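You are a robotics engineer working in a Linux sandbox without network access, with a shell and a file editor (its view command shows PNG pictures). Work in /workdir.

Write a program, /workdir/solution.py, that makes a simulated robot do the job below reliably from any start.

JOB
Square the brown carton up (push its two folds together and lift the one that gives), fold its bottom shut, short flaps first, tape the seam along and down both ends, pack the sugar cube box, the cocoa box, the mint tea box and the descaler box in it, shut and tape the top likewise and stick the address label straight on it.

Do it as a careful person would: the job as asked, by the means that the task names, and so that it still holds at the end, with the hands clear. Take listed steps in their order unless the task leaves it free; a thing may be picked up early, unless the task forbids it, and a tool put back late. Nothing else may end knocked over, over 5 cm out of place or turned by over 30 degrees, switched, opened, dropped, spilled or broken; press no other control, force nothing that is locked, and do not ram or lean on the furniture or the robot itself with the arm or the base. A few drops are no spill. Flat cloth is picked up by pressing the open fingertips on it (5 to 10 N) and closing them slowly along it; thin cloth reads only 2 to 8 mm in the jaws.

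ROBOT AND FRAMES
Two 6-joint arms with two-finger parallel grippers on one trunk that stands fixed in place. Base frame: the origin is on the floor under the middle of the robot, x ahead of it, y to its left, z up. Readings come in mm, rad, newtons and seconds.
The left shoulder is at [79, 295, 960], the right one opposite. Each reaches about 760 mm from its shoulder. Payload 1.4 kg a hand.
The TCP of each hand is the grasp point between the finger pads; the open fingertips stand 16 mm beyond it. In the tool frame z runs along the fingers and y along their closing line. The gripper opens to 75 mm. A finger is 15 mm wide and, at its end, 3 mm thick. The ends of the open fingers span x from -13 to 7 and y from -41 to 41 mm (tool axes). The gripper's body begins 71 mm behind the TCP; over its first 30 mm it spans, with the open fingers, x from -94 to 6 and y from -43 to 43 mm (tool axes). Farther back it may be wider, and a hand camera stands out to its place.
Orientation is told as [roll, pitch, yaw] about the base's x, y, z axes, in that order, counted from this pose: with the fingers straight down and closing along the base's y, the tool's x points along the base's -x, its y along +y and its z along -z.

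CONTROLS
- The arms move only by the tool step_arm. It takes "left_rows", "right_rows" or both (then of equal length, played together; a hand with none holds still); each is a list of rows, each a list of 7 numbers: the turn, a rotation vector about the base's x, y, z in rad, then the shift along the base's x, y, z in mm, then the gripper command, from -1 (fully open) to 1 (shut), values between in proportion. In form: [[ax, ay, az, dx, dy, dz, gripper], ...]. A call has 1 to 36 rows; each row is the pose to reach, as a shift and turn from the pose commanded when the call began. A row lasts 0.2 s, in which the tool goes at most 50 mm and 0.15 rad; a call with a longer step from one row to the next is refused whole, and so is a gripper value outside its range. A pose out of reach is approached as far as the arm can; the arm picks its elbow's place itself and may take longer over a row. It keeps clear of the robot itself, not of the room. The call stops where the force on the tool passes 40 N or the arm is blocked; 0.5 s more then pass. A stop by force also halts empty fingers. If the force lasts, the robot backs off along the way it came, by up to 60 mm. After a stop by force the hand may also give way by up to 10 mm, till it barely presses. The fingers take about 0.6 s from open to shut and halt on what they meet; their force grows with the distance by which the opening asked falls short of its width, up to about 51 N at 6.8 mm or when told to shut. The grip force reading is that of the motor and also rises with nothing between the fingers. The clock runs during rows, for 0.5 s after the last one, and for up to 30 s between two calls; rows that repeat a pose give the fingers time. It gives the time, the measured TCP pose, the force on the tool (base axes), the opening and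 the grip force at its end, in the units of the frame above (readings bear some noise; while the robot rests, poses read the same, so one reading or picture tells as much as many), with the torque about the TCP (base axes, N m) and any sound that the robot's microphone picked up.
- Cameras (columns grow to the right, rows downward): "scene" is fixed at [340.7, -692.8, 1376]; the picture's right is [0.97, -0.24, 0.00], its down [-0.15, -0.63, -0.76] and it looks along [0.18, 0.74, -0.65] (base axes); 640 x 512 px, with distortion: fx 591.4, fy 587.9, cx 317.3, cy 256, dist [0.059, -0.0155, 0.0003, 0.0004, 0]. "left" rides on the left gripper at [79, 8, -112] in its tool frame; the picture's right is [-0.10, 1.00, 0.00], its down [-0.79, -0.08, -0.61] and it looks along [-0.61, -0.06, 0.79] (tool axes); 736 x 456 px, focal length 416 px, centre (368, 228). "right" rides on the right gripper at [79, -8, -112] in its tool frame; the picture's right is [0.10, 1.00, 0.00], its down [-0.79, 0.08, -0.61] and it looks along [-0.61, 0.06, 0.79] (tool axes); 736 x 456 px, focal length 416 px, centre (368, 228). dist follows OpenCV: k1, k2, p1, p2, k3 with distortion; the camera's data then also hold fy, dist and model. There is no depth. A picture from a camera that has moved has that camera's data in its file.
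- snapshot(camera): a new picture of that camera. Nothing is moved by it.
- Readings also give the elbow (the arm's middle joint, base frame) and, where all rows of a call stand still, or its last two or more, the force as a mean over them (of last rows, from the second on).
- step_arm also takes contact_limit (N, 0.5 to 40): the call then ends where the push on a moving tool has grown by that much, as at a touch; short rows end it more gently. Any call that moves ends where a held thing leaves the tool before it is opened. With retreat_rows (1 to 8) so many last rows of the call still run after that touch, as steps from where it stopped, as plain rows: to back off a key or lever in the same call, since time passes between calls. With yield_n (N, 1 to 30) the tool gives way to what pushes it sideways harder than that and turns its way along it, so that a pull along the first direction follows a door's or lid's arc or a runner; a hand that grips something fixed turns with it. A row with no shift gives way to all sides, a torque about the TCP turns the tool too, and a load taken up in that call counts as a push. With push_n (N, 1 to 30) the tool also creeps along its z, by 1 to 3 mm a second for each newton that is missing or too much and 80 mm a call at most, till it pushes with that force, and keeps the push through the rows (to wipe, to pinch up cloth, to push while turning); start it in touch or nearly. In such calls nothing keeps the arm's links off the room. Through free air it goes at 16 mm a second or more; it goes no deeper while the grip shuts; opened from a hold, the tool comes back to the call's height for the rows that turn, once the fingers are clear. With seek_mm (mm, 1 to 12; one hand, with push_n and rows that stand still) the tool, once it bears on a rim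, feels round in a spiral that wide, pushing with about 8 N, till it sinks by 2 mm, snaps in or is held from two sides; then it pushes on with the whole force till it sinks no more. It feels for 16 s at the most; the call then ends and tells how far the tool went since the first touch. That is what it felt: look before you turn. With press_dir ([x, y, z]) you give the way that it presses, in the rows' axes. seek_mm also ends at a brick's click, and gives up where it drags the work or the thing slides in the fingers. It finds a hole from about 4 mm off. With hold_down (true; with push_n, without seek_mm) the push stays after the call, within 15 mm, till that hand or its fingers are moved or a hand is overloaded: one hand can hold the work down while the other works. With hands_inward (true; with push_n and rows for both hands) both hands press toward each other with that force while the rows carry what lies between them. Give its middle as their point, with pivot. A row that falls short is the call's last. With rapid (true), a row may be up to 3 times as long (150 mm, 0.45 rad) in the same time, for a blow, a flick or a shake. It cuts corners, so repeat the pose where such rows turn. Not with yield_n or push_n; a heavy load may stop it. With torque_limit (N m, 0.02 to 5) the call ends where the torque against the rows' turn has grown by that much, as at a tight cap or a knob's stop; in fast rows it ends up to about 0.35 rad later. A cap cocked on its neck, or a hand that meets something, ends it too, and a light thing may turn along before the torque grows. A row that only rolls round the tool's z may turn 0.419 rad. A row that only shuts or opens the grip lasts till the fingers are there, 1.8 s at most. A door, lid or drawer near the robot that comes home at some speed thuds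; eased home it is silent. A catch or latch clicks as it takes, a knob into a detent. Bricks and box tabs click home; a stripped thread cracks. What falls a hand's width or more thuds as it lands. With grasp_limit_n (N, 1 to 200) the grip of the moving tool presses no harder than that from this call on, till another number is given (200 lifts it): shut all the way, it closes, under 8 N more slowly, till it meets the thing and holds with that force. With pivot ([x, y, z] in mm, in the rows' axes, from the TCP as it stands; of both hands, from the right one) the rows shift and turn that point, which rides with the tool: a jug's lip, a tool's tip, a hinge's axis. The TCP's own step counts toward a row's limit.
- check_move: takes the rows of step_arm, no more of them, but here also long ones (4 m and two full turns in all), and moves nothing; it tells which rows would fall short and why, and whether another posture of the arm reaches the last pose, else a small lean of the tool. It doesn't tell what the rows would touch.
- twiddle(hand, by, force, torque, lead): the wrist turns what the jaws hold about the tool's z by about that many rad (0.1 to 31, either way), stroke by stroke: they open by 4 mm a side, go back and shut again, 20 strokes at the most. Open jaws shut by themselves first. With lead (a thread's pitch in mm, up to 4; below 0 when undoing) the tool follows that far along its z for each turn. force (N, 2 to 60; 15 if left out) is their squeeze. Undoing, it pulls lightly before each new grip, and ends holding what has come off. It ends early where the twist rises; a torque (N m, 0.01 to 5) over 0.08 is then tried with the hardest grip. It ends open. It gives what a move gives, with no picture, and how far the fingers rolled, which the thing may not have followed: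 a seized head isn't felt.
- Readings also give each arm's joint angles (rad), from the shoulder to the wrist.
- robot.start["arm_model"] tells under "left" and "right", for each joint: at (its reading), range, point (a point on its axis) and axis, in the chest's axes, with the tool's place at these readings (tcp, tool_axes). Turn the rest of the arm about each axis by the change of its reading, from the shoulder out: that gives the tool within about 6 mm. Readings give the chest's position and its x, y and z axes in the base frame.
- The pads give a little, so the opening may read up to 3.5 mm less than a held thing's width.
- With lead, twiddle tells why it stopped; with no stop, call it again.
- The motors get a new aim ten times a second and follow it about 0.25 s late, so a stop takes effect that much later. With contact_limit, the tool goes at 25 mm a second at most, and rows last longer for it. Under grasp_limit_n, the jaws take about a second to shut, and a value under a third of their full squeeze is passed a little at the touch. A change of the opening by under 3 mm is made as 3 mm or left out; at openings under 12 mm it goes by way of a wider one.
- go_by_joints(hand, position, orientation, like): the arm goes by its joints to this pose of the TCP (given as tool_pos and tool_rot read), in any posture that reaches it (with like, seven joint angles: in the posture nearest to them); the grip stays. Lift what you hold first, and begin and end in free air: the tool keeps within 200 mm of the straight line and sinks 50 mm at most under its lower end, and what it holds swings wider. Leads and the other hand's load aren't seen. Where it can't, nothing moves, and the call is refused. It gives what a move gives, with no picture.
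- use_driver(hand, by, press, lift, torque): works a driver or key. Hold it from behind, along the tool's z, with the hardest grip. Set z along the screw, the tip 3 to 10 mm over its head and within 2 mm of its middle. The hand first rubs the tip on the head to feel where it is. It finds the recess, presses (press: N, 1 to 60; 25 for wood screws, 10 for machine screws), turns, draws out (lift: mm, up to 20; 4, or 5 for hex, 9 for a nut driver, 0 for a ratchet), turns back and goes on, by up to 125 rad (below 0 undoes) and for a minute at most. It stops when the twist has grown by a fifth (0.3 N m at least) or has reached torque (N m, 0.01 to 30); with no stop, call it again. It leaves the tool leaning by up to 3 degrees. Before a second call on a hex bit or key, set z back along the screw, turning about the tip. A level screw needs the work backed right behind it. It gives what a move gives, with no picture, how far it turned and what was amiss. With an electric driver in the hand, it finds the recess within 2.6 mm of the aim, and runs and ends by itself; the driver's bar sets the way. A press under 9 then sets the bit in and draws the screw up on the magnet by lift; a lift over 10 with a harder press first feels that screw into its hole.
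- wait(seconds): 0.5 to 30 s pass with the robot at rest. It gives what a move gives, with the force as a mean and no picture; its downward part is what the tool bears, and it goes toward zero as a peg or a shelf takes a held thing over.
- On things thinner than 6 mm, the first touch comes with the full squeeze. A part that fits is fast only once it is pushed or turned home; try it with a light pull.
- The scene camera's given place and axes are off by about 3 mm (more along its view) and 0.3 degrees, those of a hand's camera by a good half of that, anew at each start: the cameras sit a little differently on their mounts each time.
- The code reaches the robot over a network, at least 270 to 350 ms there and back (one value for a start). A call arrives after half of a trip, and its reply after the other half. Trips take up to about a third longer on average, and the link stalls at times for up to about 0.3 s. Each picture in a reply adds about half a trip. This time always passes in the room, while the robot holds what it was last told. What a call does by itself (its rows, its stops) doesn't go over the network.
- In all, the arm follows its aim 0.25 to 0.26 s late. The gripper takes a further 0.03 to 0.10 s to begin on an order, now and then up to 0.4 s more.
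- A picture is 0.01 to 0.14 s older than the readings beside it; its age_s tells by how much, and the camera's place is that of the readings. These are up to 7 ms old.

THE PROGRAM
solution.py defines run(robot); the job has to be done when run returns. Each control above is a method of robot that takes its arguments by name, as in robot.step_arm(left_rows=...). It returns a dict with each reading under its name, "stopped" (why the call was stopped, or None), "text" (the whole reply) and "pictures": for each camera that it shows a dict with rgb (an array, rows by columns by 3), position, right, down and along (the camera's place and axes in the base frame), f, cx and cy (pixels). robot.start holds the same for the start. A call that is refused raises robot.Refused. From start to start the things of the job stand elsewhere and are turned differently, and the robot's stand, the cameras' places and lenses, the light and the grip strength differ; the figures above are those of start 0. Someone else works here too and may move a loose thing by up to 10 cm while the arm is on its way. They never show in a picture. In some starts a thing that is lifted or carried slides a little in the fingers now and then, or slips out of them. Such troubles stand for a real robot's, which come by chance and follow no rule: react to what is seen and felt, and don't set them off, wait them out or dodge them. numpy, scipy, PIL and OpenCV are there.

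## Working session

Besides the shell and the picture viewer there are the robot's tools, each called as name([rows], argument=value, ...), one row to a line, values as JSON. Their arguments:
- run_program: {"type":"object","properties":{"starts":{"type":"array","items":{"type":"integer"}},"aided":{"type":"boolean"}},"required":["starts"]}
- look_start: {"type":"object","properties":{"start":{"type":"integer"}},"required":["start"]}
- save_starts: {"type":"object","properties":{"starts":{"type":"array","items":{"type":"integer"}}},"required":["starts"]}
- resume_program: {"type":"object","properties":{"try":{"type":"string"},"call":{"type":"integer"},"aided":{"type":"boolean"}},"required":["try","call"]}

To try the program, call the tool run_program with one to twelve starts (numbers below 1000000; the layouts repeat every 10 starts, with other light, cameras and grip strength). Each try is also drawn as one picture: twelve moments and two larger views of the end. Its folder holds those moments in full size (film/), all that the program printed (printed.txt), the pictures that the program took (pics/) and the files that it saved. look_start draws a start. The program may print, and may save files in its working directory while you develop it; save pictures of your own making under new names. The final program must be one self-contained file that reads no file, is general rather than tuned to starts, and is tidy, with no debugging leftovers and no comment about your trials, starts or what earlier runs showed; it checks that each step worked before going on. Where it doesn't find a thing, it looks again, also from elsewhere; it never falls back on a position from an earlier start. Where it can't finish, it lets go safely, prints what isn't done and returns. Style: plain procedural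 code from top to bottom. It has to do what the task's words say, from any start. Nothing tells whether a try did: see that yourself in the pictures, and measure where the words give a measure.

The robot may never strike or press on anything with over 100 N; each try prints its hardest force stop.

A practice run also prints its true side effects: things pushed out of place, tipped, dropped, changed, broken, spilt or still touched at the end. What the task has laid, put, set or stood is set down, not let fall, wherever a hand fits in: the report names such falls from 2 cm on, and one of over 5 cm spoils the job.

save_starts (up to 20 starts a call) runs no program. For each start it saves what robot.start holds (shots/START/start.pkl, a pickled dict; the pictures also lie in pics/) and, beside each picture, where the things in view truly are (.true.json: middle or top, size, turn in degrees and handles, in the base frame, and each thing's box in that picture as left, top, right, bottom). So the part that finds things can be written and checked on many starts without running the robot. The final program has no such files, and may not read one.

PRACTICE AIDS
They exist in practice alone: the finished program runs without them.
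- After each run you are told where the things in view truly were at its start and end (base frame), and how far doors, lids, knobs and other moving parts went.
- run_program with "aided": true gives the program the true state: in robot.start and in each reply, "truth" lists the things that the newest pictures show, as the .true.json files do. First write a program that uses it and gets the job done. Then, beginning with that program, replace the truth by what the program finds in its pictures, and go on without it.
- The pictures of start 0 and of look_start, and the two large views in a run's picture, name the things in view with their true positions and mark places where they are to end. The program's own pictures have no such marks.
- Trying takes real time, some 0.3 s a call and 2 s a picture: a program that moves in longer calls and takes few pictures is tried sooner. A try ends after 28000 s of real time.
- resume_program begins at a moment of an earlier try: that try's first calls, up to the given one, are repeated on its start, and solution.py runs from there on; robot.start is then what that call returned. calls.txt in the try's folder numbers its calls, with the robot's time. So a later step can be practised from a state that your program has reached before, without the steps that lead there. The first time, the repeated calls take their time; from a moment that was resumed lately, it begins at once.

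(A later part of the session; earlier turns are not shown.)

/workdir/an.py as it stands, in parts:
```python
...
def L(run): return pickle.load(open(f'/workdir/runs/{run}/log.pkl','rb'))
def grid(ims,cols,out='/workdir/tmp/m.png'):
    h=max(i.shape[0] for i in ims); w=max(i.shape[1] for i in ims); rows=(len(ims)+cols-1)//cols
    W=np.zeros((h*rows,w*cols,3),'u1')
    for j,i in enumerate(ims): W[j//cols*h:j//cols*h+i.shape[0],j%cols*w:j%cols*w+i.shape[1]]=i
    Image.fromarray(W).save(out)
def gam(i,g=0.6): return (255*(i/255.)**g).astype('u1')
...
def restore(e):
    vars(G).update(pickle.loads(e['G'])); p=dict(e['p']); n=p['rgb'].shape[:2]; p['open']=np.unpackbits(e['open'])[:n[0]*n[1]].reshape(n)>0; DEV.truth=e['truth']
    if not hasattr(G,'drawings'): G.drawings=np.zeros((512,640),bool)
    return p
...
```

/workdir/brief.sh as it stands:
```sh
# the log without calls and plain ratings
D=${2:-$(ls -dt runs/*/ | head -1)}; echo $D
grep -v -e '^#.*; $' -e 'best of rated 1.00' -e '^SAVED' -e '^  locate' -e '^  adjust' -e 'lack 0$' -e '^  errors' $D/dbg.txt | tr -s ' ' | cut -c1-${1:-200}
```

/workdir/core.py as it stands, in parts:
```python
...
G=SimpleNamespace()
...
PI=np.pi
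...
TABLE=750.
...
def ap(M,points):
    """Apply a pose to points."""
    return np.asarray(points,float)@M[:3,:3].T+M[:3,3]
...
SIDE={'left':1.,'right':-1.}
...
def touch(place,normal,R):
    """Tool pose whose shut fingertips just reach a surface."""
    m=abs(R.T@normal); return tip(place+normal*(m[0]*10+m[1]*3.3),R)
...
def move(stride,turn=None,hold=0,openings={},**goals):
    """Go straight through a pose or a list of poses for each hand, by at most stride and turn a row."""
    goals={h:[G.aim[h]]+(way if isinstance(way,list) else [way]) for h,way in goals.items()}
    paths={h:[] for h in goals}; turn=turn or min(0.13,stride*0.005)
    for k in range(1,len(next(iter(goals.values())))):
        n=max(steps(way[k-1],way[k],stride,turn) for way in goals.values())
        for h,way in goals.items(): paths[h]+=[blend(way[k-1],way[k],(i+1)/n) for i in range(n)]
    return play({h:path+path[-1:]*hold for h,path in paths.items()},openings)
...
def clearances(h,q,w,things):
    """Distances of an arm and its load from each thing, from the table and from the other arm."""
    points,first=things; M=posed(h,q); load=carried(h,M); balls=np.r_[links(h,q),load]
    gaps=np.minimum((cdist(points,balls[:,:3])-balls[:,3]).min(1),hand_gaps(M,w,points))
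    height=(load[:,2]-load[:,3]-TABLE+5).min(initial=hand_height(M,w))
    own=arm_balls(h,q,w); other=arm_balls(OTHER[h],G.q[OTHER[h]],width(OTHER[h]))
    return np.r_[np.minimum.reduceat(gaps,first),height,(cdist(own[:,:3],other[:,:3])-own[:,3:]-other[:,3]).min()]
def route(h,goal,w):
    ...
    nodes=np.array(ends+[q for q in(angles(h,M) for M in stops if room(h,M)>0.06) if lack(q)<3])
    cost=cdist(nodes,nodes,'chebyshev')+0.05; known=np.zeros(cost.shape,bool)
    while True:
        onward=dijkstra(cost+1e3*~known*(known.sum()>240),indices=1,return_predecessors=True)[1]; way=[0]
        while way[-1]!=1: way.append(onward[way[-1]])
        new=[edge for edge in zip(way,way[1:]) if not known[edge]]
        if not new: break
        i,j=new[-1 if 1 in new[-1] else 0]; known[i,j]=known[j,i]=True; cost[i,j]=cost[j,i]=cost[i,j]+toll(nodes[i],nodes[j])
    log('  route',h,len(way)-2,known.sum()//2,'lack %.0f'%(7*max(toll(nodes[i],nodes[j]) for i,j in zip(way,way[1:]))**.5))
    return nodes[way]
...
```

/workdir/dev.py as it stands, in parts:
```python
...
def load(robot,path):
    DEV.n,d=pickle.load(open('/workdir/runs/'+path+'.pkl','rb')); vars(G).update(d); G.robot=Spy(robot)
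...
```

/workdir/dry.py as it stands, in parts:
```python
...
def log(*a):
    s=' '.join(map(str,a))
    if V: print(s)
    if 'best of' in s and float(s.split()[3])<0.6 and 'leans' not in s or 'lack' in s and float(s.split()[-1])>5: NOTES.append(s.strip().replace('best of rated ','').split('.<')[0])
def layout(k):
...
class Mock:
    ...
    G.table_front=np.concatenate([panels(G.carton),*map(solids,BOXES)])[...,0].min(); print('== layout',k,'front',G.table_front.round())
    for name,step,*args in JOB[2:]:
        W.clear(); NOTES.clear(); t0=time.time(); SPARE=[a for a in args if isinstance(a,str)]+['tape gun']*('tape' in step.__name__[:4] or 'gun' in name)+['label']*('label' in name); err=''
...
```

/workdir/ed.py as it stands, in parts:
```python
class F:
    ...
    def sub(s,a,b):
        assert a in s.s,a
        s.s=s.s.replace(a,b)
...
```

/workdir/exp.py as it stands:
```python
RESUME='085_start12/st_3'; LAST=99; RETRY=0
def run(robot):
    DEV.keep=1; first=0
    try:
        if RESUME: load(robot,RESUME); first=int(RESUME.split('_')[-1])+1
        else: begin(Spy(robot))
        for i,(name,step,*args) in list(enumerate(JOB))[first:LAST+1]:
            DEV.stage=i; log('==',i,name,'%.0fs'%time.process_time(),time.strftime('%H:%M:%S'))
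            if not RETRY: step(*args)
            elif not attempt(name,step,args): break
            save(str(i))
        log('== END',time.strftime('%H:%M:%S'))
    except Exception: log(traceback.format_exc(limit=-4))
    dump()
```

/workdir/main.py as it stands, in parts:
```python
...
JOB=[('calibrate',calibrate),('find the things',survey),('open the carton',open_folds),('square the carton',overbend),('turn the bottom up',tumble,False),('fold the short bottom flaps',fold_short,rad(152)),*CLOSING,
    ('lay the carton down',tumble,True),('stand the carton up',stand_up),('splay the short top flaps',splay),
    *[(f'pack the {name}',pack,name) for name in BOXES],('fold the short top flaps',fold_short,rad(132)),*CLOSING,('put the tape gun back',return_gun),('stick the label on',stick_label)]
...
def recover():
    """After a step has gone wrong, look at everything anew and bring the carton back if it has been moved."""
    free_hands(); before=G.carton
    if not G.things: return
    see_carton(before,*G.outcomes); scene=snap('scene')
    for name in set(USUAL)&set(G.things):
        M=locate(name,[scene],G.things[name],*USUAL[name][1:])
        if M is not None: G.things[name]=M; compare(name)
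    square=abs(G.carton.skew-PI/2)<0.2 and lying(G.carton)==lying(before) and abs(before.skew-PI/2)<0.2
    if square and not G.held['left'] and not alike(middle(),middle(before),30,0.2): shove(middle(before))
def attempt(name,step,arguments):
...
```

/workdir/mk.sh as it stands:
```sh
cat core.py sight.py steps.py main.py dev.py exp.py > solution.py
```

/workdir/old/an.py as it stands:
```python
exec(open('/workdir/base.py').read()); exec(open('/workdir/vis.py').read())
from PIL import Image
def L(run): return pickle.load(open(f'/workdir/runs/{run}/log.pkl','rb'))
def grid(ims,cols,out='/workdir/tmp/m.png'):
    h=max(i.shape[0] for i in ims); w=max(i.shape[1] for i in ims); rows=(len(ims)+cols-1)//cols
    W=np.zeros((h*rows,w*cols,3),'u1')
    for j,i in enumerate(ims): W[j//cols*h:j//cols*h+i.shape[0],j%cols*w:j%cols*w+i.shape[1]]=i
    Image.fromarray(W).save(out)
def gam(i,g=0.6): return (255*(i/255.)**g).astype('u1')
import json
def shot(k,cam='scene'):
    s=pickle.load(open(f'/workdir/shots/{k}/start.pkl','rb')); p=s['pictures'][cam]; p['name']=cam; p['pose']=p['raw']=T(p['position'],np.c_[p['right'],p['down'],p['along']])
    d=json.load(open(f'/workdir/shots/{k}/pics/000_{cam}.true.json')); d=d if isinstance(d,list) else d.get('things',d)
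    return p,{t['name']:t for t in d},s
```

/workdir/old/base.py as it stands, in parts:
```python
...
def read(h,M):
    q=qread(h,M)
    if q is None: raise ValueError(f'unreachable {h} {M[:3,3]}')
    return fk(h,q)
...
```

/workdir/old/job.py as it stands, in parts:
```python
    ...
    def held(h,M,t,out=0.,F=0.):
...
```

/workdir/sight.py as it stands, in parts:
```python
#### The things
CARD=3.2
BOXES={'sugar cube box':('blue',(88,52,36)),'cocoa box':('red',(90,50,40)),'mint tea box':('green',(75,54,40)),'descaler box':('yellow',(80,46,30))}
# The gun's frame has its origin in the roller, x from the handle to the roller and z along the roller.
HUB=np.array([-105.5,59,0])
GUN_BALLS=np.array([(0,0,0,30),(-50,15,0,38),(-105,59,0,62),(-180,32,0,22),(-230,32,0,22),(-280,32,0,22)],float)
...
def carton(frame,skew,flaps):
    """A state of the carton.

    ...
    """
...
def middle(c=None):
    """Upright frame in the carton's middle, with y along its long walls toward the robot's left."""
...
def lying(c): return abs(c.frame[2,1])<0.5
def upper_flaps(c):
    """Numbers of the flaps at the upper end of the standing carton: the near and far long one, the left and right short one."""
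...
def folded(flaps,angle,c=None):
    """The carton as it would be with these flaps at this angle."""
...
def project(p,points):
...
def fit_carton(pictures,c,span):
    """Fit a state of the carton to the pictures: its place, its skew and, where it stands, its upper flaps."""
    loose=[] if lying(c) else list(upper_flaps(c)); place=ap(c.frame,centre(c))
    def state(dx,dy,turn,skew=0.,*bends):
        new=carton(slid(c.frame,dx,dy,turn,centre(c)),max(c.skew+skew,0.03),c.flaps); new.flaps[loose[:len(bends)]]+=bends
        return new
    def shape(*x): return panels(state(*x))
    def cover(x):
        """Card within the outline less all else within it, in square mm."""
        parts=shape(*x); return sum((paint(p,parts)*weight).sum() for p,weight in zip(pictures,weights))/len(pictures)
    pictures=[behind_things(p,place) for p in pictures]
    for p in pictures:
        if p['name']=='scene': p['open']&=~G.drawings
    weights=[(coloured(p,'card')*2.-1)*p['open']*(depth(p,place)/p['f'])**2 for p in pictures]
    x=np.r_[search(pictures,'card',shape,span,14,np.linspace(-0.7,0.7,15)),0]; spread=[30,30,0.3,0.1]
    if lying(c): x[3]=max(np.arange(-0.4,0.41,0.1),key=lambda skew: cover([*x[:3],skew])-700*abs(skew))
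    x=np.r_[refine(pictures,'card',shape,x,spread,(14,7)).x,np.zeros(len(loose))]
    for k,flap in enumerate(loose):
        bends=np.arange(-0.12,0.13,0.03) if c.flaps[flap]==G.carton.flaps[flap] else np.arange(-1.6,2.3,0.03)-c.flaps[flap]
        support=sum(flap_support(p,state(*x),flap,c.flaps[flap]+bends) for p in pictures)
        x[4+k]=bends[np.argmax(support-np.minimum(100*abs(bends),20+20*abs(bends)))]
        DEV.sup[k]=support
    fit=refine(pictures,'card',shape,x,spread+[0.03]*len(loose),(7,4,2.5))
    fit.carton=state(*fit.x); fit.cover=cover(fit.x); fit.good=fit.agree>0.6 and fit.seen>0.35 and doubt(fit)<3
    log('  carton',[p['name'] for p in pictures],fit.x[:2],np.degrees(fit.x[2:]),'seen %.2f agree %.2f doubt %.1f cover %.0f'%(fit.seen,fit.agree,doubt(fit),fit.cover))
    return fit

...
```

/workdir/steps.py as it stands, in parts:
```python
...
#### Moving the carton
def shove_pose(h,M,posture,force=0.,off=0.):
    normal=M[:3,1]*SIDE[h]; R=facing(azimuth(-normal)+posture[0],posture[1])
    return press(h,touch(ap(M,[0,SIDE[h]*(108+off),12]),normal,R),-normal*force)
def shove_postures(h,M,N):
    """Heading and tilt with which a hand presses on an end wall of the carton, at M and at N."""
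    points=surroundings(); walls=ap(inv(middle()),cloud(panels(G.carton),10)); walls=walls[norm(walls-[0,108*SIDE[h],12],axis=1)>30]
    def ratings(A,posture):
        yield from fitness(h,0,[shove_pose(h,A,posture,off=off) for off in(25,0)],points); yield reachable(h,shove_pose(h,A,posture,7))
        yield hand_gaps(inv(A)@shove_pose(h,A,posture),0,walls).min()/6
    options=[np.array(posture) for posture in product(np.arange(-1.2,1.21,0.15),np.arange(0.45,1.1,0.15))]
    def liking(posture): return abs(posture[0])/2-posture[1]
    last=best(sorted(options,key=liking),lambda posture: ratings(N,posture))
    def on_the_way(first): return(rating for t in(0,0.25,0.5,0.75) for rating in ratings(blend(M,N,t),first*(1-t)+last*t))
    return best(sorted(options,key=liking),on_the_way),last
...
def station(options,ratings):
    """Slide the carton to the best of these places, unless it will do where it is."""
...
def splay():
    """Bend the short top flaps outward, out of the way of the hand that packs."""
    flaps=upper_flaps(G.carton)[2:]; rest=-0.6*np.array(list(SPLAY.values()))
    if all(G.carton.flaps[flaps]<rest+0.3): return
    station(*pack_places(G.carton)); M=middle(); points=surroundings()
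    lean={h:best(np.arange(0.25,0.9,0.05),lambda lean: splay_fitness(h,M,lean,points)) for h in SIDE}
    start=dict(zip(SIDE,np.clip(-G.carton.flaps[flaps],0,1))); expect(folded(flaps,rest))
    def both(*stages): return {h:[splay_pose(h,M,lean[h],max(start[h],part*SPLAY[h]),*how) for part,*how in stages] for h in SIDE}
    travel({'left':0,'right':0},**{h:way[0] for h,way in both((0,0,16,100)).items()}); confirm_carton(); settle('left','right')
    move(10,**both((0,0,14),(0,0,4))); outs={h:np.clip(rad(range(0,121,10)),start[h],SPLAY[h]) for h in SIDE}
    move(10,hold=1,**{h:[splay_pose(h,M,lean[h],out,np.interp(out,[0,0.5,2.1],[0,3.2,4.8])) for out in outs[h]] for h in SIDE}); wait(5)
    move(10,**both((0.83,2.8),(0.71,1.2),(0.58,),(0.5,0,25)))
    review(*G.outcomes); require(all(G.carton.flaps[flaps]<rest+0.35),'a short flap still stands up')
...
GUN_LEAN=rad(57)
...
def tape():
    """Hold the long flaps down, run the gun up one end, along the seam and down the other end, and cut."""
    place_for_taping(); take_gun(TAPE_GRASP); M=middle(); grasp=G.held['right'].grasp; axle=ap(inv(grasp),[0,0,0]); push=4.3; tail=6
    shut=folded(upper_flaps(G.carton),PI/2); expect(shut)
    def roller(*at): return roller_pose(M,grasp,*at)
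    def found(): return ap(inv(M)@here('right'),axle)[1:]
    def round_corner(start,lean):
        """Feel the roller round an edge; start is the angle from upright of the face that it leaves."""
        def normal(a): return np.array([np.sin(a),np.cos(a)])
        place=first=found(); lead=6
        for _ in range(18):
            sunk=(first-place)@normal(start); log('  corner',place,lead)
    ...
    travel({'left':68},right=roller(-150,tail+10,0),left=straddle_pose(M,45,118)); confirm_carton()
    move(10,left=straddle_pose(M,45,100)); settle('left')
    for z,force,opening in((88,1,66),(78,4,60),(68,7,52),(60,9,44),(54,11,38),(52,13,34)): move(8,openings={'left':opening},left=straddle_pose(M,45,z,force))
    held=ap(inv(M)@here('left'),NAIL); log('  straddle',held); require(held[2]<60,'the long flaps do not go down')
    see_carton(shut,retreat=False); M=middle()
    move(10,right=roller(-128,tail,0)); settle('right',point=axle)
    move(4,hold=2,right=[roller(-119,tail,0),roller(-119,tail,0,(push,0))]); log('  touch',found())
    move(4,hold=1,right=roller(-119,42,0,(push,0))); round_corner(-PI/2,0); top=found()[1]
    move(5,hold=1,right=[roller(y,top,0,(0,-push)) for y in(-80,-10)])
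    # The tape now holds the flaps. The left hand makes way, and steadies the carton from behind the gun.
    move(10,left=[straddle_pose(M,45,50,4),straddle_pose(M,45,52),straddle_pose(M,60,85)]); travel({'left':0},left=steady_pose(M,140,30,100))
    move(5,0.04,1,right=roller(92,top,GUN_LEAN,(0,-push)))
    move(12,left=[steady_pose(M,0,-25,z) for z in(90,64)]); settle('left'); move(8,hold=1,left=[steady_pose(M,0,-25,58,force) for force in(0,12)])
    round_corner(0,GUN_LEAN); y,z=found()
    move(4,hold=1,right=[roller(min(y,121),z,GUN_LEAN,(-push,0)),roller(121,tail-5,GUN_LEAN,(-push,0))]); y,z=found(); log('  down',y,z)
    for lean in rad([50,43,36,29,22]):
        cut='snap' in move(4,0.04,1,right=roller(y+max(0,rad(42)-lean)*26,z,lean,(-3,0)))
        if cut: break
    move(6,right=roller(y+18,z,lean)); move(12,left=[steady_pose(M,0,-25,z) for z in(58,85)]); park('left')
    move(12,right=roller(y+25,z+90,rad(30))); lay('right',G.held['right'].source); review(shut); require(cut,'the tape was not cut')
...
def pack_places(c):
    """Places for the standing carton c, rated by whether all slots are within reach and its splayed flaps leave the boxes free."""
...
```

```bash
cd /workdir; cat tmp/dall.txt; sh brief.sh | grep -v '^ carton' | tail -70
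```

```text
== layout 0 front 311.0
 open the carton: -> [ 495,-114.] 90 1s ['thing 3.52 right tape gun tcp[ 425,-316,770.] at[ 503,-378,808.] tool[-92,-27,-46.]'] 
 fold the short bottom flaps: -> [435,-20.] 90 2s ['arms -6.82 L[-2,75,14.] R[ -2,-75,14.]'] 
 move the carton for taping: -> [490,-85.] 140 5s ['0.51 @6 shove_postures'] 
 tape the seam: -> [490,-85.] 140 9s ['arms 3.89 L[ 0,47,69.] R[ 9,-67,218.]'] 
 move the carton for turning: -> [500,-45.] 90 1s ['0.51 @6 shove_postures'] 
 move the carton for taping: -> [ 505,-115.] 135 9s ['thing 2.15 right tape gun tcp[ 602,-228,823.] at[ 574,-367,808.] tool[ 100,12,-102.]'] ['0.18 @2 shove_postures', '0.57 @24 shove_postures'] 
 tape the seam: -> [ 505,-115.] 135 4s ['room -0.05 right pressed line 338 #0', 'arms -2.01 L[ 11,-14,63.] R[ 4,195,152.]'] 
== layout 1 front 318.0
 open the carton: -> [495,-84.] 90 1s ['thing 3.55 right tape gun tcp[ 428,-248,770.] at[ 503,-317,808.] tool[-95,-27,-46.]'] 
 fold the short bottom flaps: -> [420,-20.] 90 2s ['arms -6.82 L[-2,75,14.] R[ -2,-75,14.]'] 
 move the carton for taping: -> [490,-85.] 140 2s ['0.51 @6 shove_postures'] 
 tape the seam: -> [490,-85.] 140 11s ['arms 3.89 L[ 0,47,69.] R[ 9,-67,218.]'] 
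 move the carton for turning: -> [500,-30.] 90 1s ['0.51 @6 shove_postures'] 
 fold the short top flaps: -> [425,-40.] 126 5s ['route left 1 52 lack 7'] 
 move the carton for taping: -> [ 505,-115.] 135 10s ['thing -1.22 right tape gun tcp[ 602,-228,823.] at[ 571,-362,808.] tool[ 97,15,-97.]'] ['-0.10 @2 shove_postures', '0.23 @22 shove_postures'] 
 tape the seam: -> [ 505,-115.] 135 4s ['room -0.05 right pressed line 338 #0', 'arms -2.01 L[ 11,-14,63.] R[ 4,195,152.]'] 
== layout 2 front 315.0
 fold the short bottom flaps: -> [435,10.] 90 2s ['arms -6.82 L[-2,75,14.] R[ -2,-75,14.]'] 
 move the carton for taping: -> [490,-85.] 140 5s ['0.51 @6 shove_postures'] 
 tape the seam: -> [490,-85.] 140 11s ['arms 3.89 L[ 0,47,69.] R[ 9,-67,218.]'] 
 move the carton for turning: -> [500,-30.] 90 1s ['0.51 @6 shove_postures'] 
 move the carton for taping: -> [ 505,-115.] 135 8s ['thing -1.16 right tape gun tcp[ 584,-210,823.] at[ 588,-348,808.] tool[ 97,-20,-97.]'] ['-0.06 @4 shove_postures', '0.26 @22 shove_postures'] 
 tape the seam: -> [ 505,-115.] 135 6s ['room -0.05 right pressed line 338 #0', 'arms -2.01 L[ 11,-14,63.] R[ 4,195,152.]'] 
== layout 3 front 307.0
 open the carton: -> [ 480,-159.] 90 3s ['thing 3.41 left label tcp[493,80,770.] at[559,116,825.] tool[-72,27,-53.]'] 
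 fold the short bottom flaps: -> [450,-20.] 90 2s ['arms -6.82 L[-2,75,14.] R[ -2,-75,14.]'] 
 move the carton for taping: -> [490,-85.] 140 4s ['0.51 @6 shove_postures'] 
 tape the seam: -> [490,-85.] 140 11s ['arms 3.89 L[ 0,47,69.] R[ 9,-67,218.]'] 
 move the carton for turning: -> [500,-75.] 90 1s ['0.51 @6 shove_postures'] 
 fold the short top flaps: -> [425,-40.] 156 4s ['room 0.01 right pressed line 231 #3'] 
 move the carton for taping: -> [ 505,-115.] 135 22s ['0.58 @1 shove_postures', '0.51 @6 shove_postures', 'route left 2 98 lack 7', 'route left 1 105 lack 8'] 
 tape the seam: -> [ 505,-115.] 135 4s ['room -0.05 right pressed line 338 #0', 'arms -2.01 L[ 11,-14,63.] R[ 4,195,152.]'] 
== layout 4 front 265.0
 fold the short bottom flaps: -> [420,-20.] 90 2s ['arms -6.82 L[-2,75,14.] R[ -2,-75,14.]'] 
 move the carton for taping: -> [490,-85.] 140 2s ['0.51 @6 shove_postures'] 
 tape the seam: -> [490,-85.] 140 8s ['arms 3.89 L[ 0,47,69.] R[ 9,-67,218.]'] 
 move the carton for turning: -> [500,-90.] 90 2s ['0.51 @6 shove_postures'] 
 lay the carton down: -> [450,-20.] 90 3s ['thing 3.34 left beyond the boxes tcp[464,112,885.] at[499,364,845.] tool[ -87,-41,-239.]'] ['0.34 @14 tumble'] 
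 fold the short top flaps: -> [395,-55.] 156 7s ['room 0.04 right pressed line 231 #3'] ['route left 2 43 lack 9'] 
 move the carton for taping: -> [ 490,-130.] 130 10s ['0.51 @2 shove_postures', 'route left 1 51 lack 14'] 
 tape the seam: -> [ 490,-130.] 130 4s ['room 0.02 right pressed line 338 #0', 'arms -11.21 L[ 10,-13,63.] R[ 4,194,149.]'] 
== layout 5 front 358.0
 open the carton: -> [ 495,-144.] 90 2s ['thing 2.56 right tape gun tcp[ 596,-373,768.] at[ 579,-433,808.] tool[ 8,-42,-61.]'] 
 fold the short bottom flaps: -> [435,-20.] 90 2s ['arms -6.82 L[-2,75,14.] R[ -2,-75,14.]'] 
 move the carton for taping: -> [490,-85.] 140 5s ['0.51 @6 shove_postures'] 
 tape the seam: -> [490,-85.] 140 9s ['arms 3.89 L[ 0,47,69.] R[ 9,-67,218.]'] 
 move the carton for turning: -> [500,-75.] 90 1s ['0.51 @6 shove_postures'] 
 fold the short top flaps: -> [425,-40.] 156 4s ['room 0.01 right pressed line 231 #3'] 
 move the carton for taping: -> [ 505,-115.] 135 21s ['0.51 @6 shove_postures', 'route left 2 98 lack 7', 'route left 1 105 lack 8'] 
 tape the seam: -> [ 505,-115.] 135 4s ['room -0.05 right pressed line 338 #0', 'arms -2.01 L[ 11,-14,63.] R[ 4,195,152.]'] 
== layout 6 front 250.0
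 fold the short bottom flaps: -> [435,-20.] 90 2s ['arms -6.82 L[-2,75,14.] R[ -2,-75,14.]'] 
 move the carton for taping: -> [490,-85.] 140 5s ['0.51 @6 shove_postures'] 
 tape the seam: -> [490,-85.] 140 10s ['arms 3.89 L[ 0,47,69.] R[ 9,-67,218.]'] 
 move the carton for turning: -> [500,-60.] 90 1s ['0.51 @6 shove_postures'] 
 fold the short top flaps: -> [425,-40.] 142 6s ['route left 2 59 lack 9'] 
 move the carton for taping: -> [ 505,-115.] 135 12s ['thing -0.74 right tape gun tcp[ 599,-227,823.] at[ 581,-363,808.] tool[ 96,-18,-97.]'] ['0.06 @2 shove_postures', '0.33 @24 shove_postures'] 
 tape the seam: -> [ 505,-115.] 135 4s ['room -0.05 right', 'arms -2.01 L[ 11,-14,63.] R[ 4,195,152.]'] 
== layout 7 front 350.0
 open the carton: -> [ 525,-174.] 90 3s ['0.54 @1 open_folds'] 
 fold the short bottom flaps: -> [450,-20.] 90 2s ['arms -6.82 L[-2,75,14.] R[ -2,-75,14.]'] 
 move the carton for taping: -> [490,-85.] 140 4s ['0.51 @6 shove_postures'] 
 tape the seam: -> [490,-85.] 140 9s ['arms 3.89 L[ 0,47,69.] R[ 9,-67,218.]'] 
 move the carton for turning: -> [ 575,-105.] 90 2s ['0.51 @6 shove_postures'] 
 lay the carton down: -> [510,-35.] 90 2s ['room -0.01 right pressed line 158 #1'] ['0.34 @15 tumble'] 
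 fold the short top flaps: -> [425,-55.] 156 4s ['room 0.03 right pressed line 231 #3'] 
 move the carton for taping: -> [ 505,-115.] 135 15s ['0.58 @1 shove_postures', '0.51 @6 shove_postures'] 
 tape the seam: -> [ 505,-115.] 135 4s ['room -0.05 right pressed line 338 #0', 'arms -2.01 L[ 11,-14,63.] R[ 4,195,152.]'] 
== layout 8 front 239.0
 fold the short bottom flaps: -> [405,-20.] 90 2s ['arms -6.82 L[-2,75,14.] R[ -2,-75,14.]'] 
 move the carton for taping: -> [490,-85.] 140 4s ['0.51 @6 shove_postures'] 
 tape the seam: -> [490,-85.] 140 12s ['arms 3.89 L[ 0,47,69.] R[ 9,-67,218.]'] 
 move the carton for turning: -> [500,-30.] 90 1s ['0.51 @6 shove_postures'] 
 pack the mint tea box: -> [425,-40.] 118 3s ['thing 3.25 left label tcp[446,235,833.] at[498,220,825.] tool[-41,-26,26.]'] 
 move the carton for taping: -> [ 505,-115.] 135 8s ['thing -0.33 right tape gun tcp[ 579,-208,823.] at[ 580,-345,808.] tool[ 98,-14,-97.]'] ['0.02 @4 shove_postures', '0.40 @22 shove_postures'] 
 tape the seam: -> [ 505,-115.] 135 6s ['room -0.05 right pressed line 338 #0', 'arms -2.01 L[ 11,-14,63.] R[ 4,195,152.]'] 
== layout 9 front 298.0
 open the carton: -> [ 495,-114.] 90 1s ['thing 0.62 right tape gun tcp[ 419,-311,770.] at[ 463,-347,808.] tool[-49,-19,-44.]'] 
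 fold the short bottom flaps: -> [435,-20.] 90 2s ['arms -6.82 L[-2,75,14.] R[ -2,-75,14.]'] 
 move the carton for taping: -> [490,-85.] 140 6s ['0.51 @6 shove_postures'] 
 tape the seam: -> [490,-85.] 140 10s ['arms 3.89 L[ 0,47,69.] R[ 9,-67,218.]'] 
 move the carton for turning: -> [500,-45.] 90 1s ['0.51 @6 shove_postures'] 
 move the carton for taping: -> [ 505,-115.] 135 16s ['thing -1.12 right tape gun tcp[ 599,-227,823.] at[ 573,-361,808.] tool[ 97,-9,-97.]'] ['0.10 @2 shove_postures', '0.21 @24 shove_postures'] 
 tape the seam: -> [ 505,-115.] 135 4s ['room -0.05 right pressed line 338 #0', 'arms -2.01 L[ 11,-14,63.] R[ 4,195,152.]'] 
== 6 fold the far long flap 10s 05:38:45
 best of rated 0.48 @6 shove_postures.<locals>.<lambda>
 SEE carton [434. -8. 877.] 89 sk 91 [-2 99 1 98 0 0 0 0] err [-2.6 -0. 0.7] -0.2 true sk 91 [ 0 98 0 101 0 0 0 0] tilt 0
 route left 2 117 lack 1
 SEE carton [ 449. -129. 877.] 138 sk 90 [ -1 100 1 98 0 0 0 0] err [-26.8 57.1 0.4] 47.5 true sk 90 [ 0 100 1 98 1 0 0 0] tilt 0
 best of rated 0.50 @6 shove_postures.<locals>.<lambda>
 best of rated 0.57 @24 shove_postures.<locals>.on_the_way
 SEE carton [ 449. -130. 877.] 137 sk 90 [ 0 98 1 99 0 0 0 0] err [-2.1 0.4 0.8] 0.0 true sk 90 [ 0 98 0 100 0 0 0 0] tilt 0
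 SEE carton [484. -91. 877.] 143 sk 87 [ -1 101 1 97 0 0 0 0]
 SEE carton [484. -91. 877.] 143 sk 87 [ -1 102 1 98 0 0 0 0] err [-2. 0.6 0.8] 0.1 true sk 87 [ 0 98 0 100 0 0 1 0] tilt 0
#197 t=553 
 SEE carton [486. -92. 877.] 143 sk 87 [-1 98 41 97 0 0 0 0]
== 7 fold the near long flap 25s 05:40:30
 SEE carton [486. -92. 877.] 143 sk 87 [-1 99 41 94 0 0 0 0] err [-1.8 0.7 0.7] 0.2 true sk 88 [ 0 98 43 100 0 0 0 0] tilt 0
#211 t=595 
 SEE carton [490. -89. 877.] 143 sk 88 [42 96 42 96 0 0 0 0]
== 8 turn the tape gun 28s 05:41:04
 SEE tape gun [ 617. -378. 779.] 0 err [-3. 3.5 0. ] 0.5
 route right 1 8 lack 2
== 9 tape the seam 29s 05:41:29
 SEE tape gun [ 628. -311. 779.] 45 err [-0.5 7.4 0. ] 1.2
 SEE carton [489. -90. 877.] 143 sk 88 [42 96 41 96 0 0 0 0] err [-2.8 -0.4 0.7] -0.1 true sk 88 [ 44 98 43 100 0 0 0 0] tilt 0
 straddle [ 0.8 47.5 45. ]
#263 t=704 R [ 613.5 -174. 1073.5] e=[ 20.6 -22.2 21.6] F=[ 2.3 -2.8 -4.3] w=21.8; ['heard: rip']
 touch [-115.3 6.9]
#264 t=707 R [ 614.6 -174. 1102.9] e=[ 21.4 -22.2 13.6] F=[ 3. -2.6 -6.6] w=21.8; ['heard: rip, rip']
 corner [-114.9 36.7] 6
 corner [-116.1 44.7] 6
 corner [-114.1 54.4] 6
 corner [-77.4 62.8] 6
#268 t=716 R [ 528.3 -111.3 1128.2] e=[ 2. -1.3 34.4] F=[ 4. 0.3 -0.2] w=21.8; ['heard: rip']
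#269 t=720 L [442.7 -51.6 976.1] e=[ 3.4 0.6 -3.1] F=[ 0.5 0.2 -2.3] w=33.5; ['heard: snap, rip']
#271 t=734 R [ 391.5 -9. 1107.8] e=[ 90.1 -61.4 82. ] F=[4.1 0.8 3. ] w=21.8; ['heard: rip, rip']
#272 t=739 R [ 308.1 51.5 1069.3] e=[ 6.4 -0.4 41.9] F=[1.7 1.3 1.1] w=21.8; ['heard: rip, rip, rip']
 corner [89.9 60.2] 6
 corner [95.2 60.7] 6
 corner [100.4 60.4] 6
 corner [106.2 59.7] 6
 corner [121.3 48.8] 6
 corner [119. 37.5] 6
#281 t=759 R [ 285.8 69.6 1016.2] e=[-14.2 14.3 11.4] F=[-3.9 4.4 -0.5] w=21.8; ['heard: rip, rip, rip']
 down 117.70791421536799 7.264158325706688
#283 t=764 R [ 313. 48.3 1049.5] e=[-14. 11. 4.3] F=[-3. 3.5 -7.3] w=21.8; ['heard: snap']
 route right 3 121 lack 18
 SEE carton [489. -89. 877.] 143 sk 88 [91 4 42 90 0 0 0 0]
== 10 lay the carton down 44s 05:44:32
 best of rated 0.96 @15 tumble.<locals>.holdable
 best of rated -1.37 @6 shove_postures.<locals>.on_the_way
 route left 0 1 lack 2
 SEE carton [488. -89. 877.] 143 sk 87 [92 3 41 89 0 0 0 0] err [-2.7 0.6 0.6] 0.1 true sk 87 [ 90 98 90 100 1 0 0 0] tilt 0
 SEE carton [455. -33. 877.] 95 sk 87 [90 4 35 91 0 0 0 0]
 SEE carton [455. -33. 877.] 95 sk 87 [92 5 28 91 0 0 0 0] err [-2.2 0.2 0.6] -0.1 true sk 87 [ 90 98 90 100 1 0 0 0] tilt 0
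 SEE carton [455. -33. 877.] 95 sk 87 [90 4 28 91 0 0 0 0]
 SEE carton [455. -33. 877.] 95 sk 87 [91 3 28 91 0 0 0 0] err [-2. 0.2 0.6] 0.2 true sk 87 [ 90 98 90 100 1 0 0 0] tilt 0
 SEE carton [455. -32. 877.] 95 sk 87 [90 3 28 91 0 0 0 0]
Traceback (most recent call last):
 File "solution.py", line 836, in tumble
 station(places(500,-30,middle()[2,3],[90]),holdable); M=middle()
 ~~~~~~~^^^^^^^^^^^^^^^^^^^^^^^^^^^^^^^^^^^^^^^^^^^^^
 File "solution.py", line 814, in station
 if min(ratings(middle()))<0.7: shove(best(options,ratings))
 ~~~~~^^^^^^^^^^^^^^^^^^^^^^^
 File "solution.py", line 811, in shove
 require(alike(middle(),N,25,0.17),'the carton does not slide to its place')
 ~~~~~~~^^^^^^^^^^^^^^^^^^^^^^^^^^^^^^^^^^^^^^^^^^^^^^^^^^^^^^^^^^^^^^^^^^^^
 File "solution.py", line 21, in require
 if not condition: raise Trouble(complaint)
 ^^^^^^^^^^^^^^^^^^^^^^^^
<run_path>.Trouble: the carton does not slide to its place
```

```bash
cd /workdir; D=runs/086_start12; awk '/== 6/,/#197/' $D/dbg.txt | grep '^#' | head -14 | tr -s ' ' | cut -c1-200; echo; awk '/== 10/,0' $D/dbg.txt | grep '^#' | sed -n '1,22p' | tr -s ' '| cut -c1-200; ls $D $D/film | head -40 | tr '\n' ' '
```

```text
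#160 t=442 L [437.9 146. 895. ] e=[0.1 0.4 0.6] F=[-1.1 -0.2 1.4] w=0.0; 
#161 t=449 R [ 433.7 -161.2 897.7] e=[ 1.6 -0.1 3.4] F=[ 0.1 -1.2 1.3] w=0.0; 
#163 t=451 L [437.8 130.2 891.7] e=[ 0.3 1.6 -2.6] F=[ 3.4 1.9 -0.3] w=0.0; R [ 435.1 -145.1 896.6] e=[ 2.6 -1. 2.2] F=[ 5.1 -2.5 -2.2] w=0.0; 
#164 t=452 L [437.3 128.1 895.2] e=[-0.1 -0.4 0.8] F=[ 1.4 0.7 -1.8] w=0.0; R [ 431.1 -143.4 893.7] e=[-1.5 0.6 -0.6] F=[ 3.8 -0.9 -0.5] w=0.0; 
#165 t=454 R [ 433. -144.6 897.3] e=[ 0.5 -0.5 2.9] F=[-4.1 1.3 -0.1] w=0.0; 
#166 t=455 R [ 432.6 -143.8 894.2] e=[-0.1 0.3 -0.1] F=[-3.5 0.4 -0.4] w=0.0; 
#167 t=457 L [436.5 113.9 900.2] e=[ 6. 15.8 -6.8] F=[ 0.5 5.9 -1.7] w=0.0; R [ 432.9 -130. 897.4] e=[ 5.9 -16.9 -10.1] F=[ 1.1 -5.7 -1.4] w=0.0; 
#168 t=464 L [394.3 -2.8 899.7] e=[-16.2 16.2 -31.3] F=[-6.2 6.3 0.8] w=0.0; R [ 566.5 -168.8 894.6] e=[ 26.3 -24.5 0.3] F=[-2.5 -2.8 -0.1] w=0.0; 
#169 t=467 L [374.2 10.5 899. ] e=[ 1.8 -3.1 4.8] F=[ 4.6 -3.3 -2.7] w=0.0; R [ 592.9 -188.2 895.5] e=[-0.4 0.9 1.1] F=[-7.8 2.4 -0.7] w=0.0; 
#170 t=481 L [ 235.1 518.6 1009.6] e=[-0.7 -0.3 3. ] F=[-1.5 -3.1 -3. ] w=0.0; 
#171 t=486 R [ 233.5 -527. 1005.4] e=[ 0.5 1.2 -1.5] F=[ 3.4 -3.5 2.2] w=0.0; 
#173 t=493 L [336.2 -27.4 897.4] e=[ 0.4 -1.4 3.2] F=[1.2 0. 1.8] w=0.0; 
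#174 t=499 R [ 550.5 -237.6 897.8] e=[-0.5 0.3 1.2] F=[-4.7 0.5 -0.7] w=0.0; 
#176 t=501 L [349.1 -39.6 898.4] e=[ 0.7 -2.3 4.2] F=[-3. 2.6 0.2] w=0.0; R [ 539.1 -226.8 891.8] e=[ 0.7 -0.3 -4.7] F=[ 8.4 -3.7 0.2] w=0.0; 

#300 t=818 L [366.2 2.4 894. ] e=[ 0.9 0.4 -0.3] F=[ 0.1 -0.2 1.9] w=0.0; 
#301 t=824 R [ 599.3 -186.3 896.6] e=[ 4. -0.2 2.4] F=[-5.5 1.4 0. ] w=0.0; 
#303 t=826 L [380.3 -8.5 895.3] e=[ 1.4 -0.5 1. ] F=[-2.8 1.7 0.9] w=0.0; R [ 584.4 -177.3 889.1] e=[ 2.8 -1.4 -5.3] F=[ 9.7 -2.2 -0.3] w=0.0; 
#304 t=827 L [380.4 -7.6 893.9] e=[ 1.5 0.4 -0.4] F=[-2.1 2.3 0.2] w=0.0; R [ 582. -175.6 895.1] e=[0.4 0.3 0.7] F=[ 6.2 -1.5 -0.5] w=0.0; 
#305 t=829 L [377.8 -8.2 892.2] e=[-1.2 -0.2 -2.3] F=[ 1.1 -0.9 -1.5] w=0.0; 
#306 t=830 L [378.5 -9.2 894.1] e=[-0.5 -1.2 -0.3] F=[ 1.3 -1.2 -2.4] w=0.0; 
#307 t=833 L [390.4 -10.7 900.5] e=[-14.3 17.7 -29.9] F=[-4.1 2.5 -0.3] w=0.0; R [ 566.4 -166.9 893.8] e=[ 28. -24.4 2.6] F=[ 7.1 -5. 1.2] w=0.0; 
#308 t=840 L [496.2 91.4 898.5] e=[ 4.8 19.8 -8.7] F=[-5.3 4.4 0.1] w=0.0; R [ 498.3 -151.9 899.2] e=[ 5.1 -21.5 -7.6] F=[ 6. -7.6 0.1] w=0.0; 
#309 t=843 L [498.9 123.7 895.3] e=[-1.1 0.3 0.9] F=[-3.5 -2.2 -0.2] w=0.0; R [ 500.6 -183.7 900.7] e=[ 0.6 -0.4 6.4] F=[-5.3 3.3 -0.5] w=0.0; 
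#310 t=848 L [ 233.7 517.3 1006. ] e=[-2.2 -1.6 -0.5] F=[1.8 2.6 1.8] w=0.0; 
#311 t=854 R [ 232.8 -526.5 1008.2] e=[-0.1 1.5 1.4] F=[ 1.9 -1.6 1.2] w=0.0; 
#313 t=861 L [440.5 119.6 894.3] e=[-2.2 -0.3 -0.2] F=[-1.3 0. 0.7] w=0.0; 
#314 t=868 R [ 467.3 -184.8 900.1] e=[-0.9 0.9 5.8] F=[-4.1 1.3 -1.5] w=0.0; 
#316 t=870 L [442.5 103.8 893.6] e=[-1.5 0.9 -0.8] F=[3.7 1.2 1.4] w=0.0; R [ 464.9 -167.9 893.7] e=[-1.9 0.8 -0.6] F=[ 3.2 -1.2 -2.4] w=0.0; 
#317 t=871 L [441.9 103.4 892.6] e=[-2.2 0.4 -1.8] F=[-5.8 0.3 -0.1] w=0.0; R [ 466.1 -168.5 895.3] e=[-0.7 0.3 1. ] F=[-2.7 1.7 0.7] w=0.0; 
#318 t=873 L [445.1 102.4 894.5] e=[ 1. -0.6 0.1] F=[-3.6 0.7 -0.6] w=0.0; 
#319 t=876 L [448.1 87.7 900. ] e=[ 8. 14.8 -8.3] F=[-1.2 6.5 1.2] w=0.0; R [ 459.7 -154.2 898.7] e=[ 0.5 -19.1 -7.3] F=[-4. -5.2 -0.8] w=0.0; 
#320 t=879 L [498.2 90.7 899. ] e=[ 6.7 19.1 -8.2] F=[-5.5 4.1 0.5] w=0.0; R [ 501.9 -151.7 904.2] e=[ 8.7 -21.3 -2.5] F=[-4.1 -4.5 -0.4] w=0.0; 
#321 t=881 L [501.9 123.7 896.3] e=[1.9 0.3 2. ] F=[-7.5 -1.7 -1. ] w=0.0; R [ 501.5 -183.7 901.2] e=[ 1.6 -0.4 6.9] F=[-6.1 1.8 -1.1] w=0.0; 
#322 t=886 L [ 235. 519. 1008.] e=[-0.9 0.2 1.4] F=[2.1 0.7 1.3] w=0.0; 
#323 t=893 R [ 232. -526.9 1009.3] e=[-0.9 1. 2.5] F=[ 1.5 -1.5 0.8] w=0.0; 
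#325 t=899 L [442.8 120. 894.4] e=[1.1 0.4 0. ] F=[ 0.4 -0.6 1.2] w=0.0; 
runs/086_start12: calls.txt dbg.txt film film.png log.pkl pics printed.txt solution.py st_4.pkl st_5.pkl st_6.pkl st_7.pkl st_8.pkl st_9.pkl  runs/086_start12/film: 00_110s.png 01_142s.png 02_217s.png 03_266s.png 04_311s.png 05_371s.png 06_499s.png 07_567s.png 08_642s.png 09_734s.png 10_893s.png 11_932s.png 
```

```bash
cd /workdir; cat > t.py <<'E'
exec(open('an.py').read())
E_=L('086_start12'); ims=[]
for k,e in enumerate(E_): print(k,e['n'],e['stage'],e['p']['name'],end=' | ')
for k in [k for k,e in enumerate(E_) if e['stage']>=9 and e['p']['name']=='scene'][1:7]:
    e=E_[k]; p=restore(e)
    img=gam(p['rgb']); c=project(p,middle()[:3,3]).astype(int); ims.append(cv2.resize(img[max(0,c[1]-150):c[1]+110,c[0]-130:c[0]+130],None,fx=1.8,fy=1.8,interpolation=cv2.INTER_CUBIC))
grid(ims,3)
E
python3 t.py
```

```text
0 108 4 scene | 1 118 4 scene | 2 121 4 scene | 3 129 4 scene | 4 132 4 scene | 5 144 4 scene | 6 147 5 scene | 7 159 5 scene | 8 162 6 scene | 9 172 6 scene | 10 175 6 scene | 11 185 6 scene | 12 187 6 scene | 13 202 6 scene | 14 204 7 scene | 15 216 7 scene | 16 218 8 right | 17 219 8 right | 18 237 9 right | 19 238 9 right | 20 247 9 scene | 21 258 9 scene | 22 299 9 scene | 23 302 10 scene | 24 312 10 scene | 25 315 10 scene | 26 324 10 scene | 27 327 10 scene | 28 337 10 scene | 
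```

View /workdir/tmp/m.png

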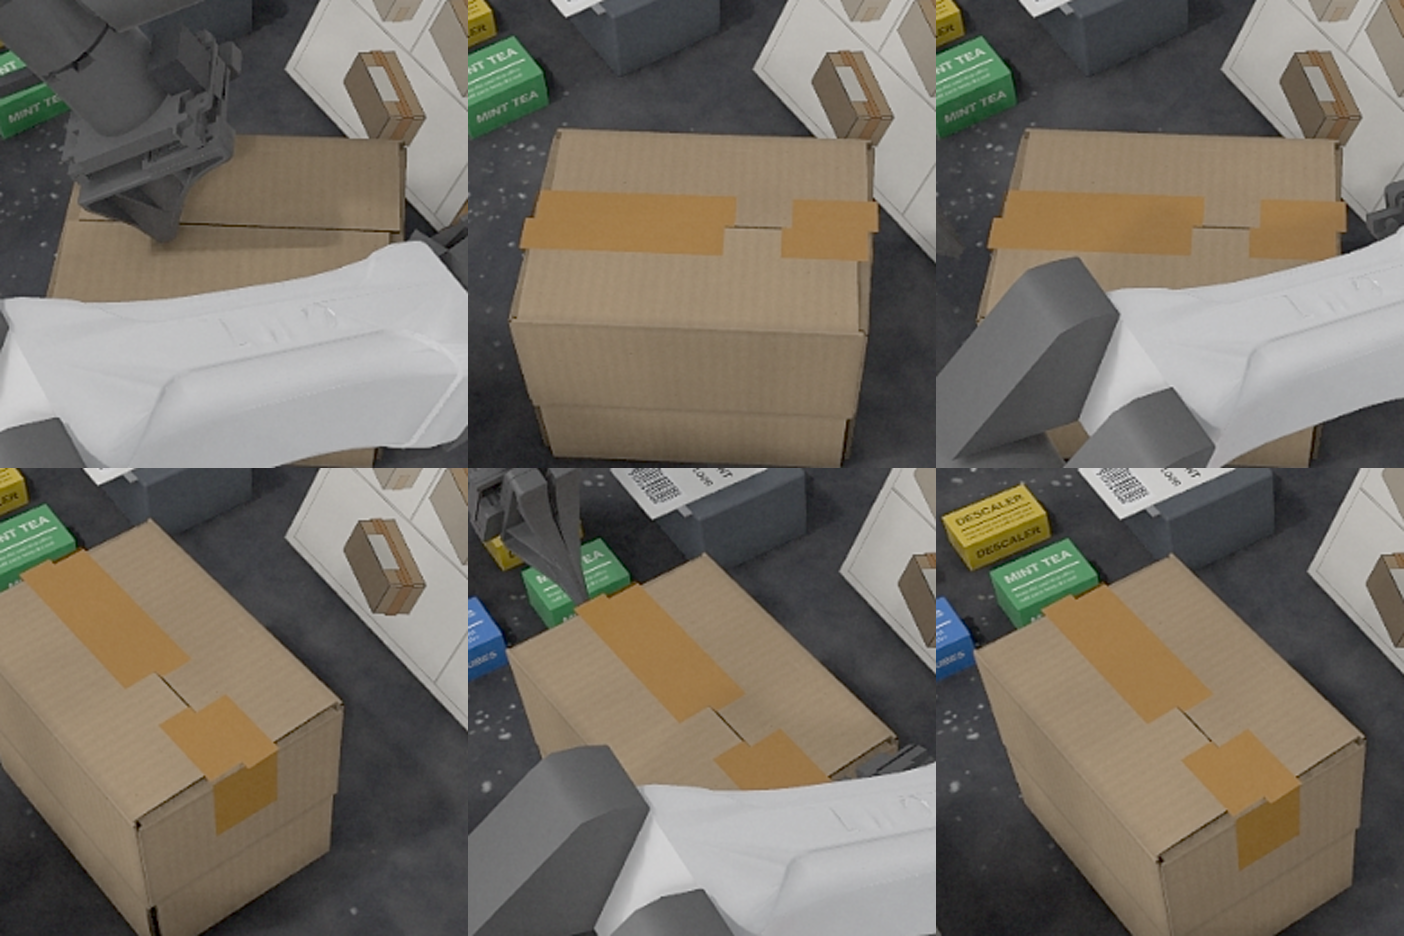

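```bash
cd /workdir; python3 - <<'E'
from ed import F
with F('steps.py') as f:
    f.sub('''def shove_pose(h,M,posture,force=0.,off=0.):
''','''def shove_point(h):
    """Where a hand presses on an end wall: low enough that the carton slides rather than tips."""
    return np.array([0,SIDE[h]*108,-16 if lying(G.carton) else -34 if middle()[2,3]>TABLE+100 else 28])
def shove_pose(h,M,posture,force=0.,off=0.):
''')
    f.sub("touch(ap(M,[0,SIDE[h]*(108+off),12]),normal,R)","touch(ap(M,shove_point(h))+normal*off,normal,R)")
    f.sub("walls-[0,108*SIDE[h],12]","walls-shove_point(h)")
    f.sub("    station(*pack_places(G.carton))\n    size=","    size=")
    f.sub("push=4.3; tail=6","push=5; down=8; tail=6")
    f.sub("[roller(y,top,0,(0,-push)) for y in(-80,-10)]","[roller(y,top,0,(0,-down)) for y in(-80,-10)]")
    f.sub("    move(5,0.04,1,right=roller(92,top,GUN_LEAN,(0,-push)))","    move(5,0.04,1,right=[roller(85,top,GUN_LEAN,(0,-down)),roller(92,top,GUN_LEAN,(0,-push))])")
with F('sight.py') as f:
    f.sub("loose=[] if lying(c) else list(upper_flaps(c));","loose=[] if lying(c) else [flap for flap in upper_flaps(c) if c.flaps[flap]!=SHUT];")
    f.sub("CARD=3.2\n","CARD=3.2\n# The angle of a flap that is held down level.\nSHUT=PI/2\n")
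with F('steps.py') as f: f.sub("shut=folded(upper_flaps(G.carton),PI/2)","shut=folded(upper_flaps(G.carton),SHUT)")
with F('main.py') as f:
    f.sub("    if square and not G.held['left'] and","    if square and G.carton.flaps.min()>-0.4 and not G.held['left'] and")
with F('exp.py') as f: f.sub("RESUME='085_start12/st_3'","RESUME='086_start12/st_8'")
with F('dry.py') as f:
    f.sub("    for name,step,*args in JOB[2:]:","""    first=2
    if os.environ.get('FROM'): load(Mock(),os.environ['FROM']); G.robot=Mock(); first=int(os.environ['FROM'].split('_')[-1])+1
    for name,step,*args in JOB[first:]:""")
with F('core.py') as f:
    f.sub("for i,j in zip(way,way[1:]))**.5))","for i,j in zip(way,way[1:]))**.5),worst_lack(h,nodes[way],w,things,given,ends))")
open('dev.py','a').write('''def worst_lack(h,way,w,things,given,ends):
    out=[]
    for n,q in enumerate(np.concatenate([np.linspace(a,b,20) for a,b in zip(way,way[1:])])):
        c=clearances(h,q,w,things); d=np.minimum(28,np.min([gaps+50*abs(q-end).max() for gaps,end in zip(given,ends)],0))-3-c; out.append((d.max(),n,d.argmax(),c[d.argmax()]))
    d,n,k,c=max(out); return '' if d<5 else f"({(list(G.things)+['trunk']+['carton']*bool(G.carton)+['table','arm'])[k]} gap {c:.0f} at {n/20:.1f})"
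''')
with F('dry.py') as f: f.sub("'lack' in s and float(s.split()[-1])>5","'lack' in s and 'gap' in s and float(s.split()[-3])<12")
E
sh mk.sh; grep SAVED runs/086_start12/dbg.txt | tr '\n' ' '; (FROM=086_start12/st_8 python3 dry.py 2 -a > tmp/d1.txt 2>&1 &)
```

```text
SAVED 4 call 144 SAVED 5 call 159 SAVED 6 call 202 SAVED 7 call 216 SAVED 8 call 235 SAVED 9 call 299 
```

resume_program(try="086_start12", call=235, aided=true)

```text
start 12: the program ran to its end; ended at 935 s after 103 calls; force stops 0; side effects: none; picture: runs/087_start12/film.png
truly, at the start (base frame, mm): brown carton middle [455.0, 44.0, 752.0], turned -90.0 degrees; sugar cube box middle [360.0, 244.0, 768.0], turned 0.0 degrees; brown carton inside top [410.0, 44.0, 828.0], turned -90.0 degrees; cocoa box middle [360.0, 344.0, 770.0], turned 0.0 degrees; mint tea box middle [485.0, 244.0, 770.0], turned 0.0 degrees; descaler box middle [485.0, 344.0, 765.0], turned 0.0 degrees; address label middle [614.0, 269.0, 825.0], turned -90.0 degrees; brown carton front bottom flap middle [366.0, 44.0, 752.0], turned to 0.0 degrees (shut 90.0, open 0.0); brown carton left bottom flap middle [370.0, 74.0, 758.0], turned to 0.0 degrees (shut 90.0, open 0.0); brown carton back bottom flap middle [366.0, -106.0, 761.0], turned to 0.0 degrees (shut 90.0, open 0.0); brown carton right bottom flap middle [370.0, -136.0, 754.0], turned to -0.0 degrees (shut 90.0, open 0.0); brown carton left wall middle [455.0, 74.0, 758.0], turned to 2.0 degrees (shut 90.0, open 0.0); brown carton back wall middle [455.0, -106.0, 761.0], turned to 178.0 degrees (shut 90.0, open 0.0); brown carton right wall middle [455.0, -136.0, 754.0], turned to 2.0 degrees (shut 90.0, open 0.0); brown carton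 left top flap middle [540.0, 74.0, 758.0], turned to 0.0 degrees (shut 90.0, open 0.0); brown carton front top flap middle [544.0, 44.0, 752.0], turned to 0.0 degrees (shut 90.0, open 0.0)
truly, at the end (base frame, mm): brown carton middle [389.0, -37.0, 876.0], turned -85.0 degrees; sugar cube box middle [360.0, 244.0, 768.0], turned 0.0 degrees; brown carton inside top [466.0, -30.0, 921.0], turned -85.0 degrees; cocoa box middle [360.0, 344.0, 770.0], turned 0.0 degrees; mint tea box middle [485.0, 244.0, 770.0], turned 0.0 degrees; descaler box middle [485.0, 344.0, 765.0], turned 0.0 degrees; address label middle [614.0, 269.0, 825.0], turned -90.0 degrees; teal t-shirt middle [438.0, 592.0, 799.0], its own corners (two of the hem, then the upper outer ends) [[445.0, 500.0, 758.0], [420.0, 603.0, 757.0], [562.0, 512.0, 767.0], [378.0, 525.0, 756.0]], the middle of its top edge [469.0, 701.0, 759.0], 12% lying open; kit crate middle [460.0, 601.0, 792.0], turned 0.0 degrees; red tape gun middle [495.0, -379.0, 779.0], turned 45.0 degrees
truly, parts that move: brown carton front bottom flap turns from 90 (shut) to 0 (open) degrees: 0 at the start, -0.9 to 90.6 on the way, 90.4 at the end; brown carton left bottom flap turns from 90 (shut) to 0 (open) degrees: 0 at the start, 0 to 100.2 on the way, 99.9 at the end; brown carton back bottom flap turns from 90 (shut) to 0 (open) degrees: 0 at the start, 0 to 90.5 on the way, 90.3 at the end; brown carton right bottom flap turns from 90 (shut) to 0 (open) degrees: -0 at the start, -0 to 161.1 on the way, 97.7 at the end; brown carton left wall turns from 90 (shut) to 0 (open) degrees: 2 at the start, 2 to 87.4 on the way, 87.4 at the end; brown carton back wall turns from 90 (shut) to 0 (open) degrees: 178 at the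 start, 87.6 to 178 on the way, 92.6 at the end; brown carton right wall turns from 90 (shut) to 0 (open) degrees: 2 at the start, 2 to 92.4 on the way, 87.4 at the end; brown carton left top flap turns from 90 (shut) to 0 (open) degrees: 0 at the start, 0 to 0 on the way, -0 at the end
```

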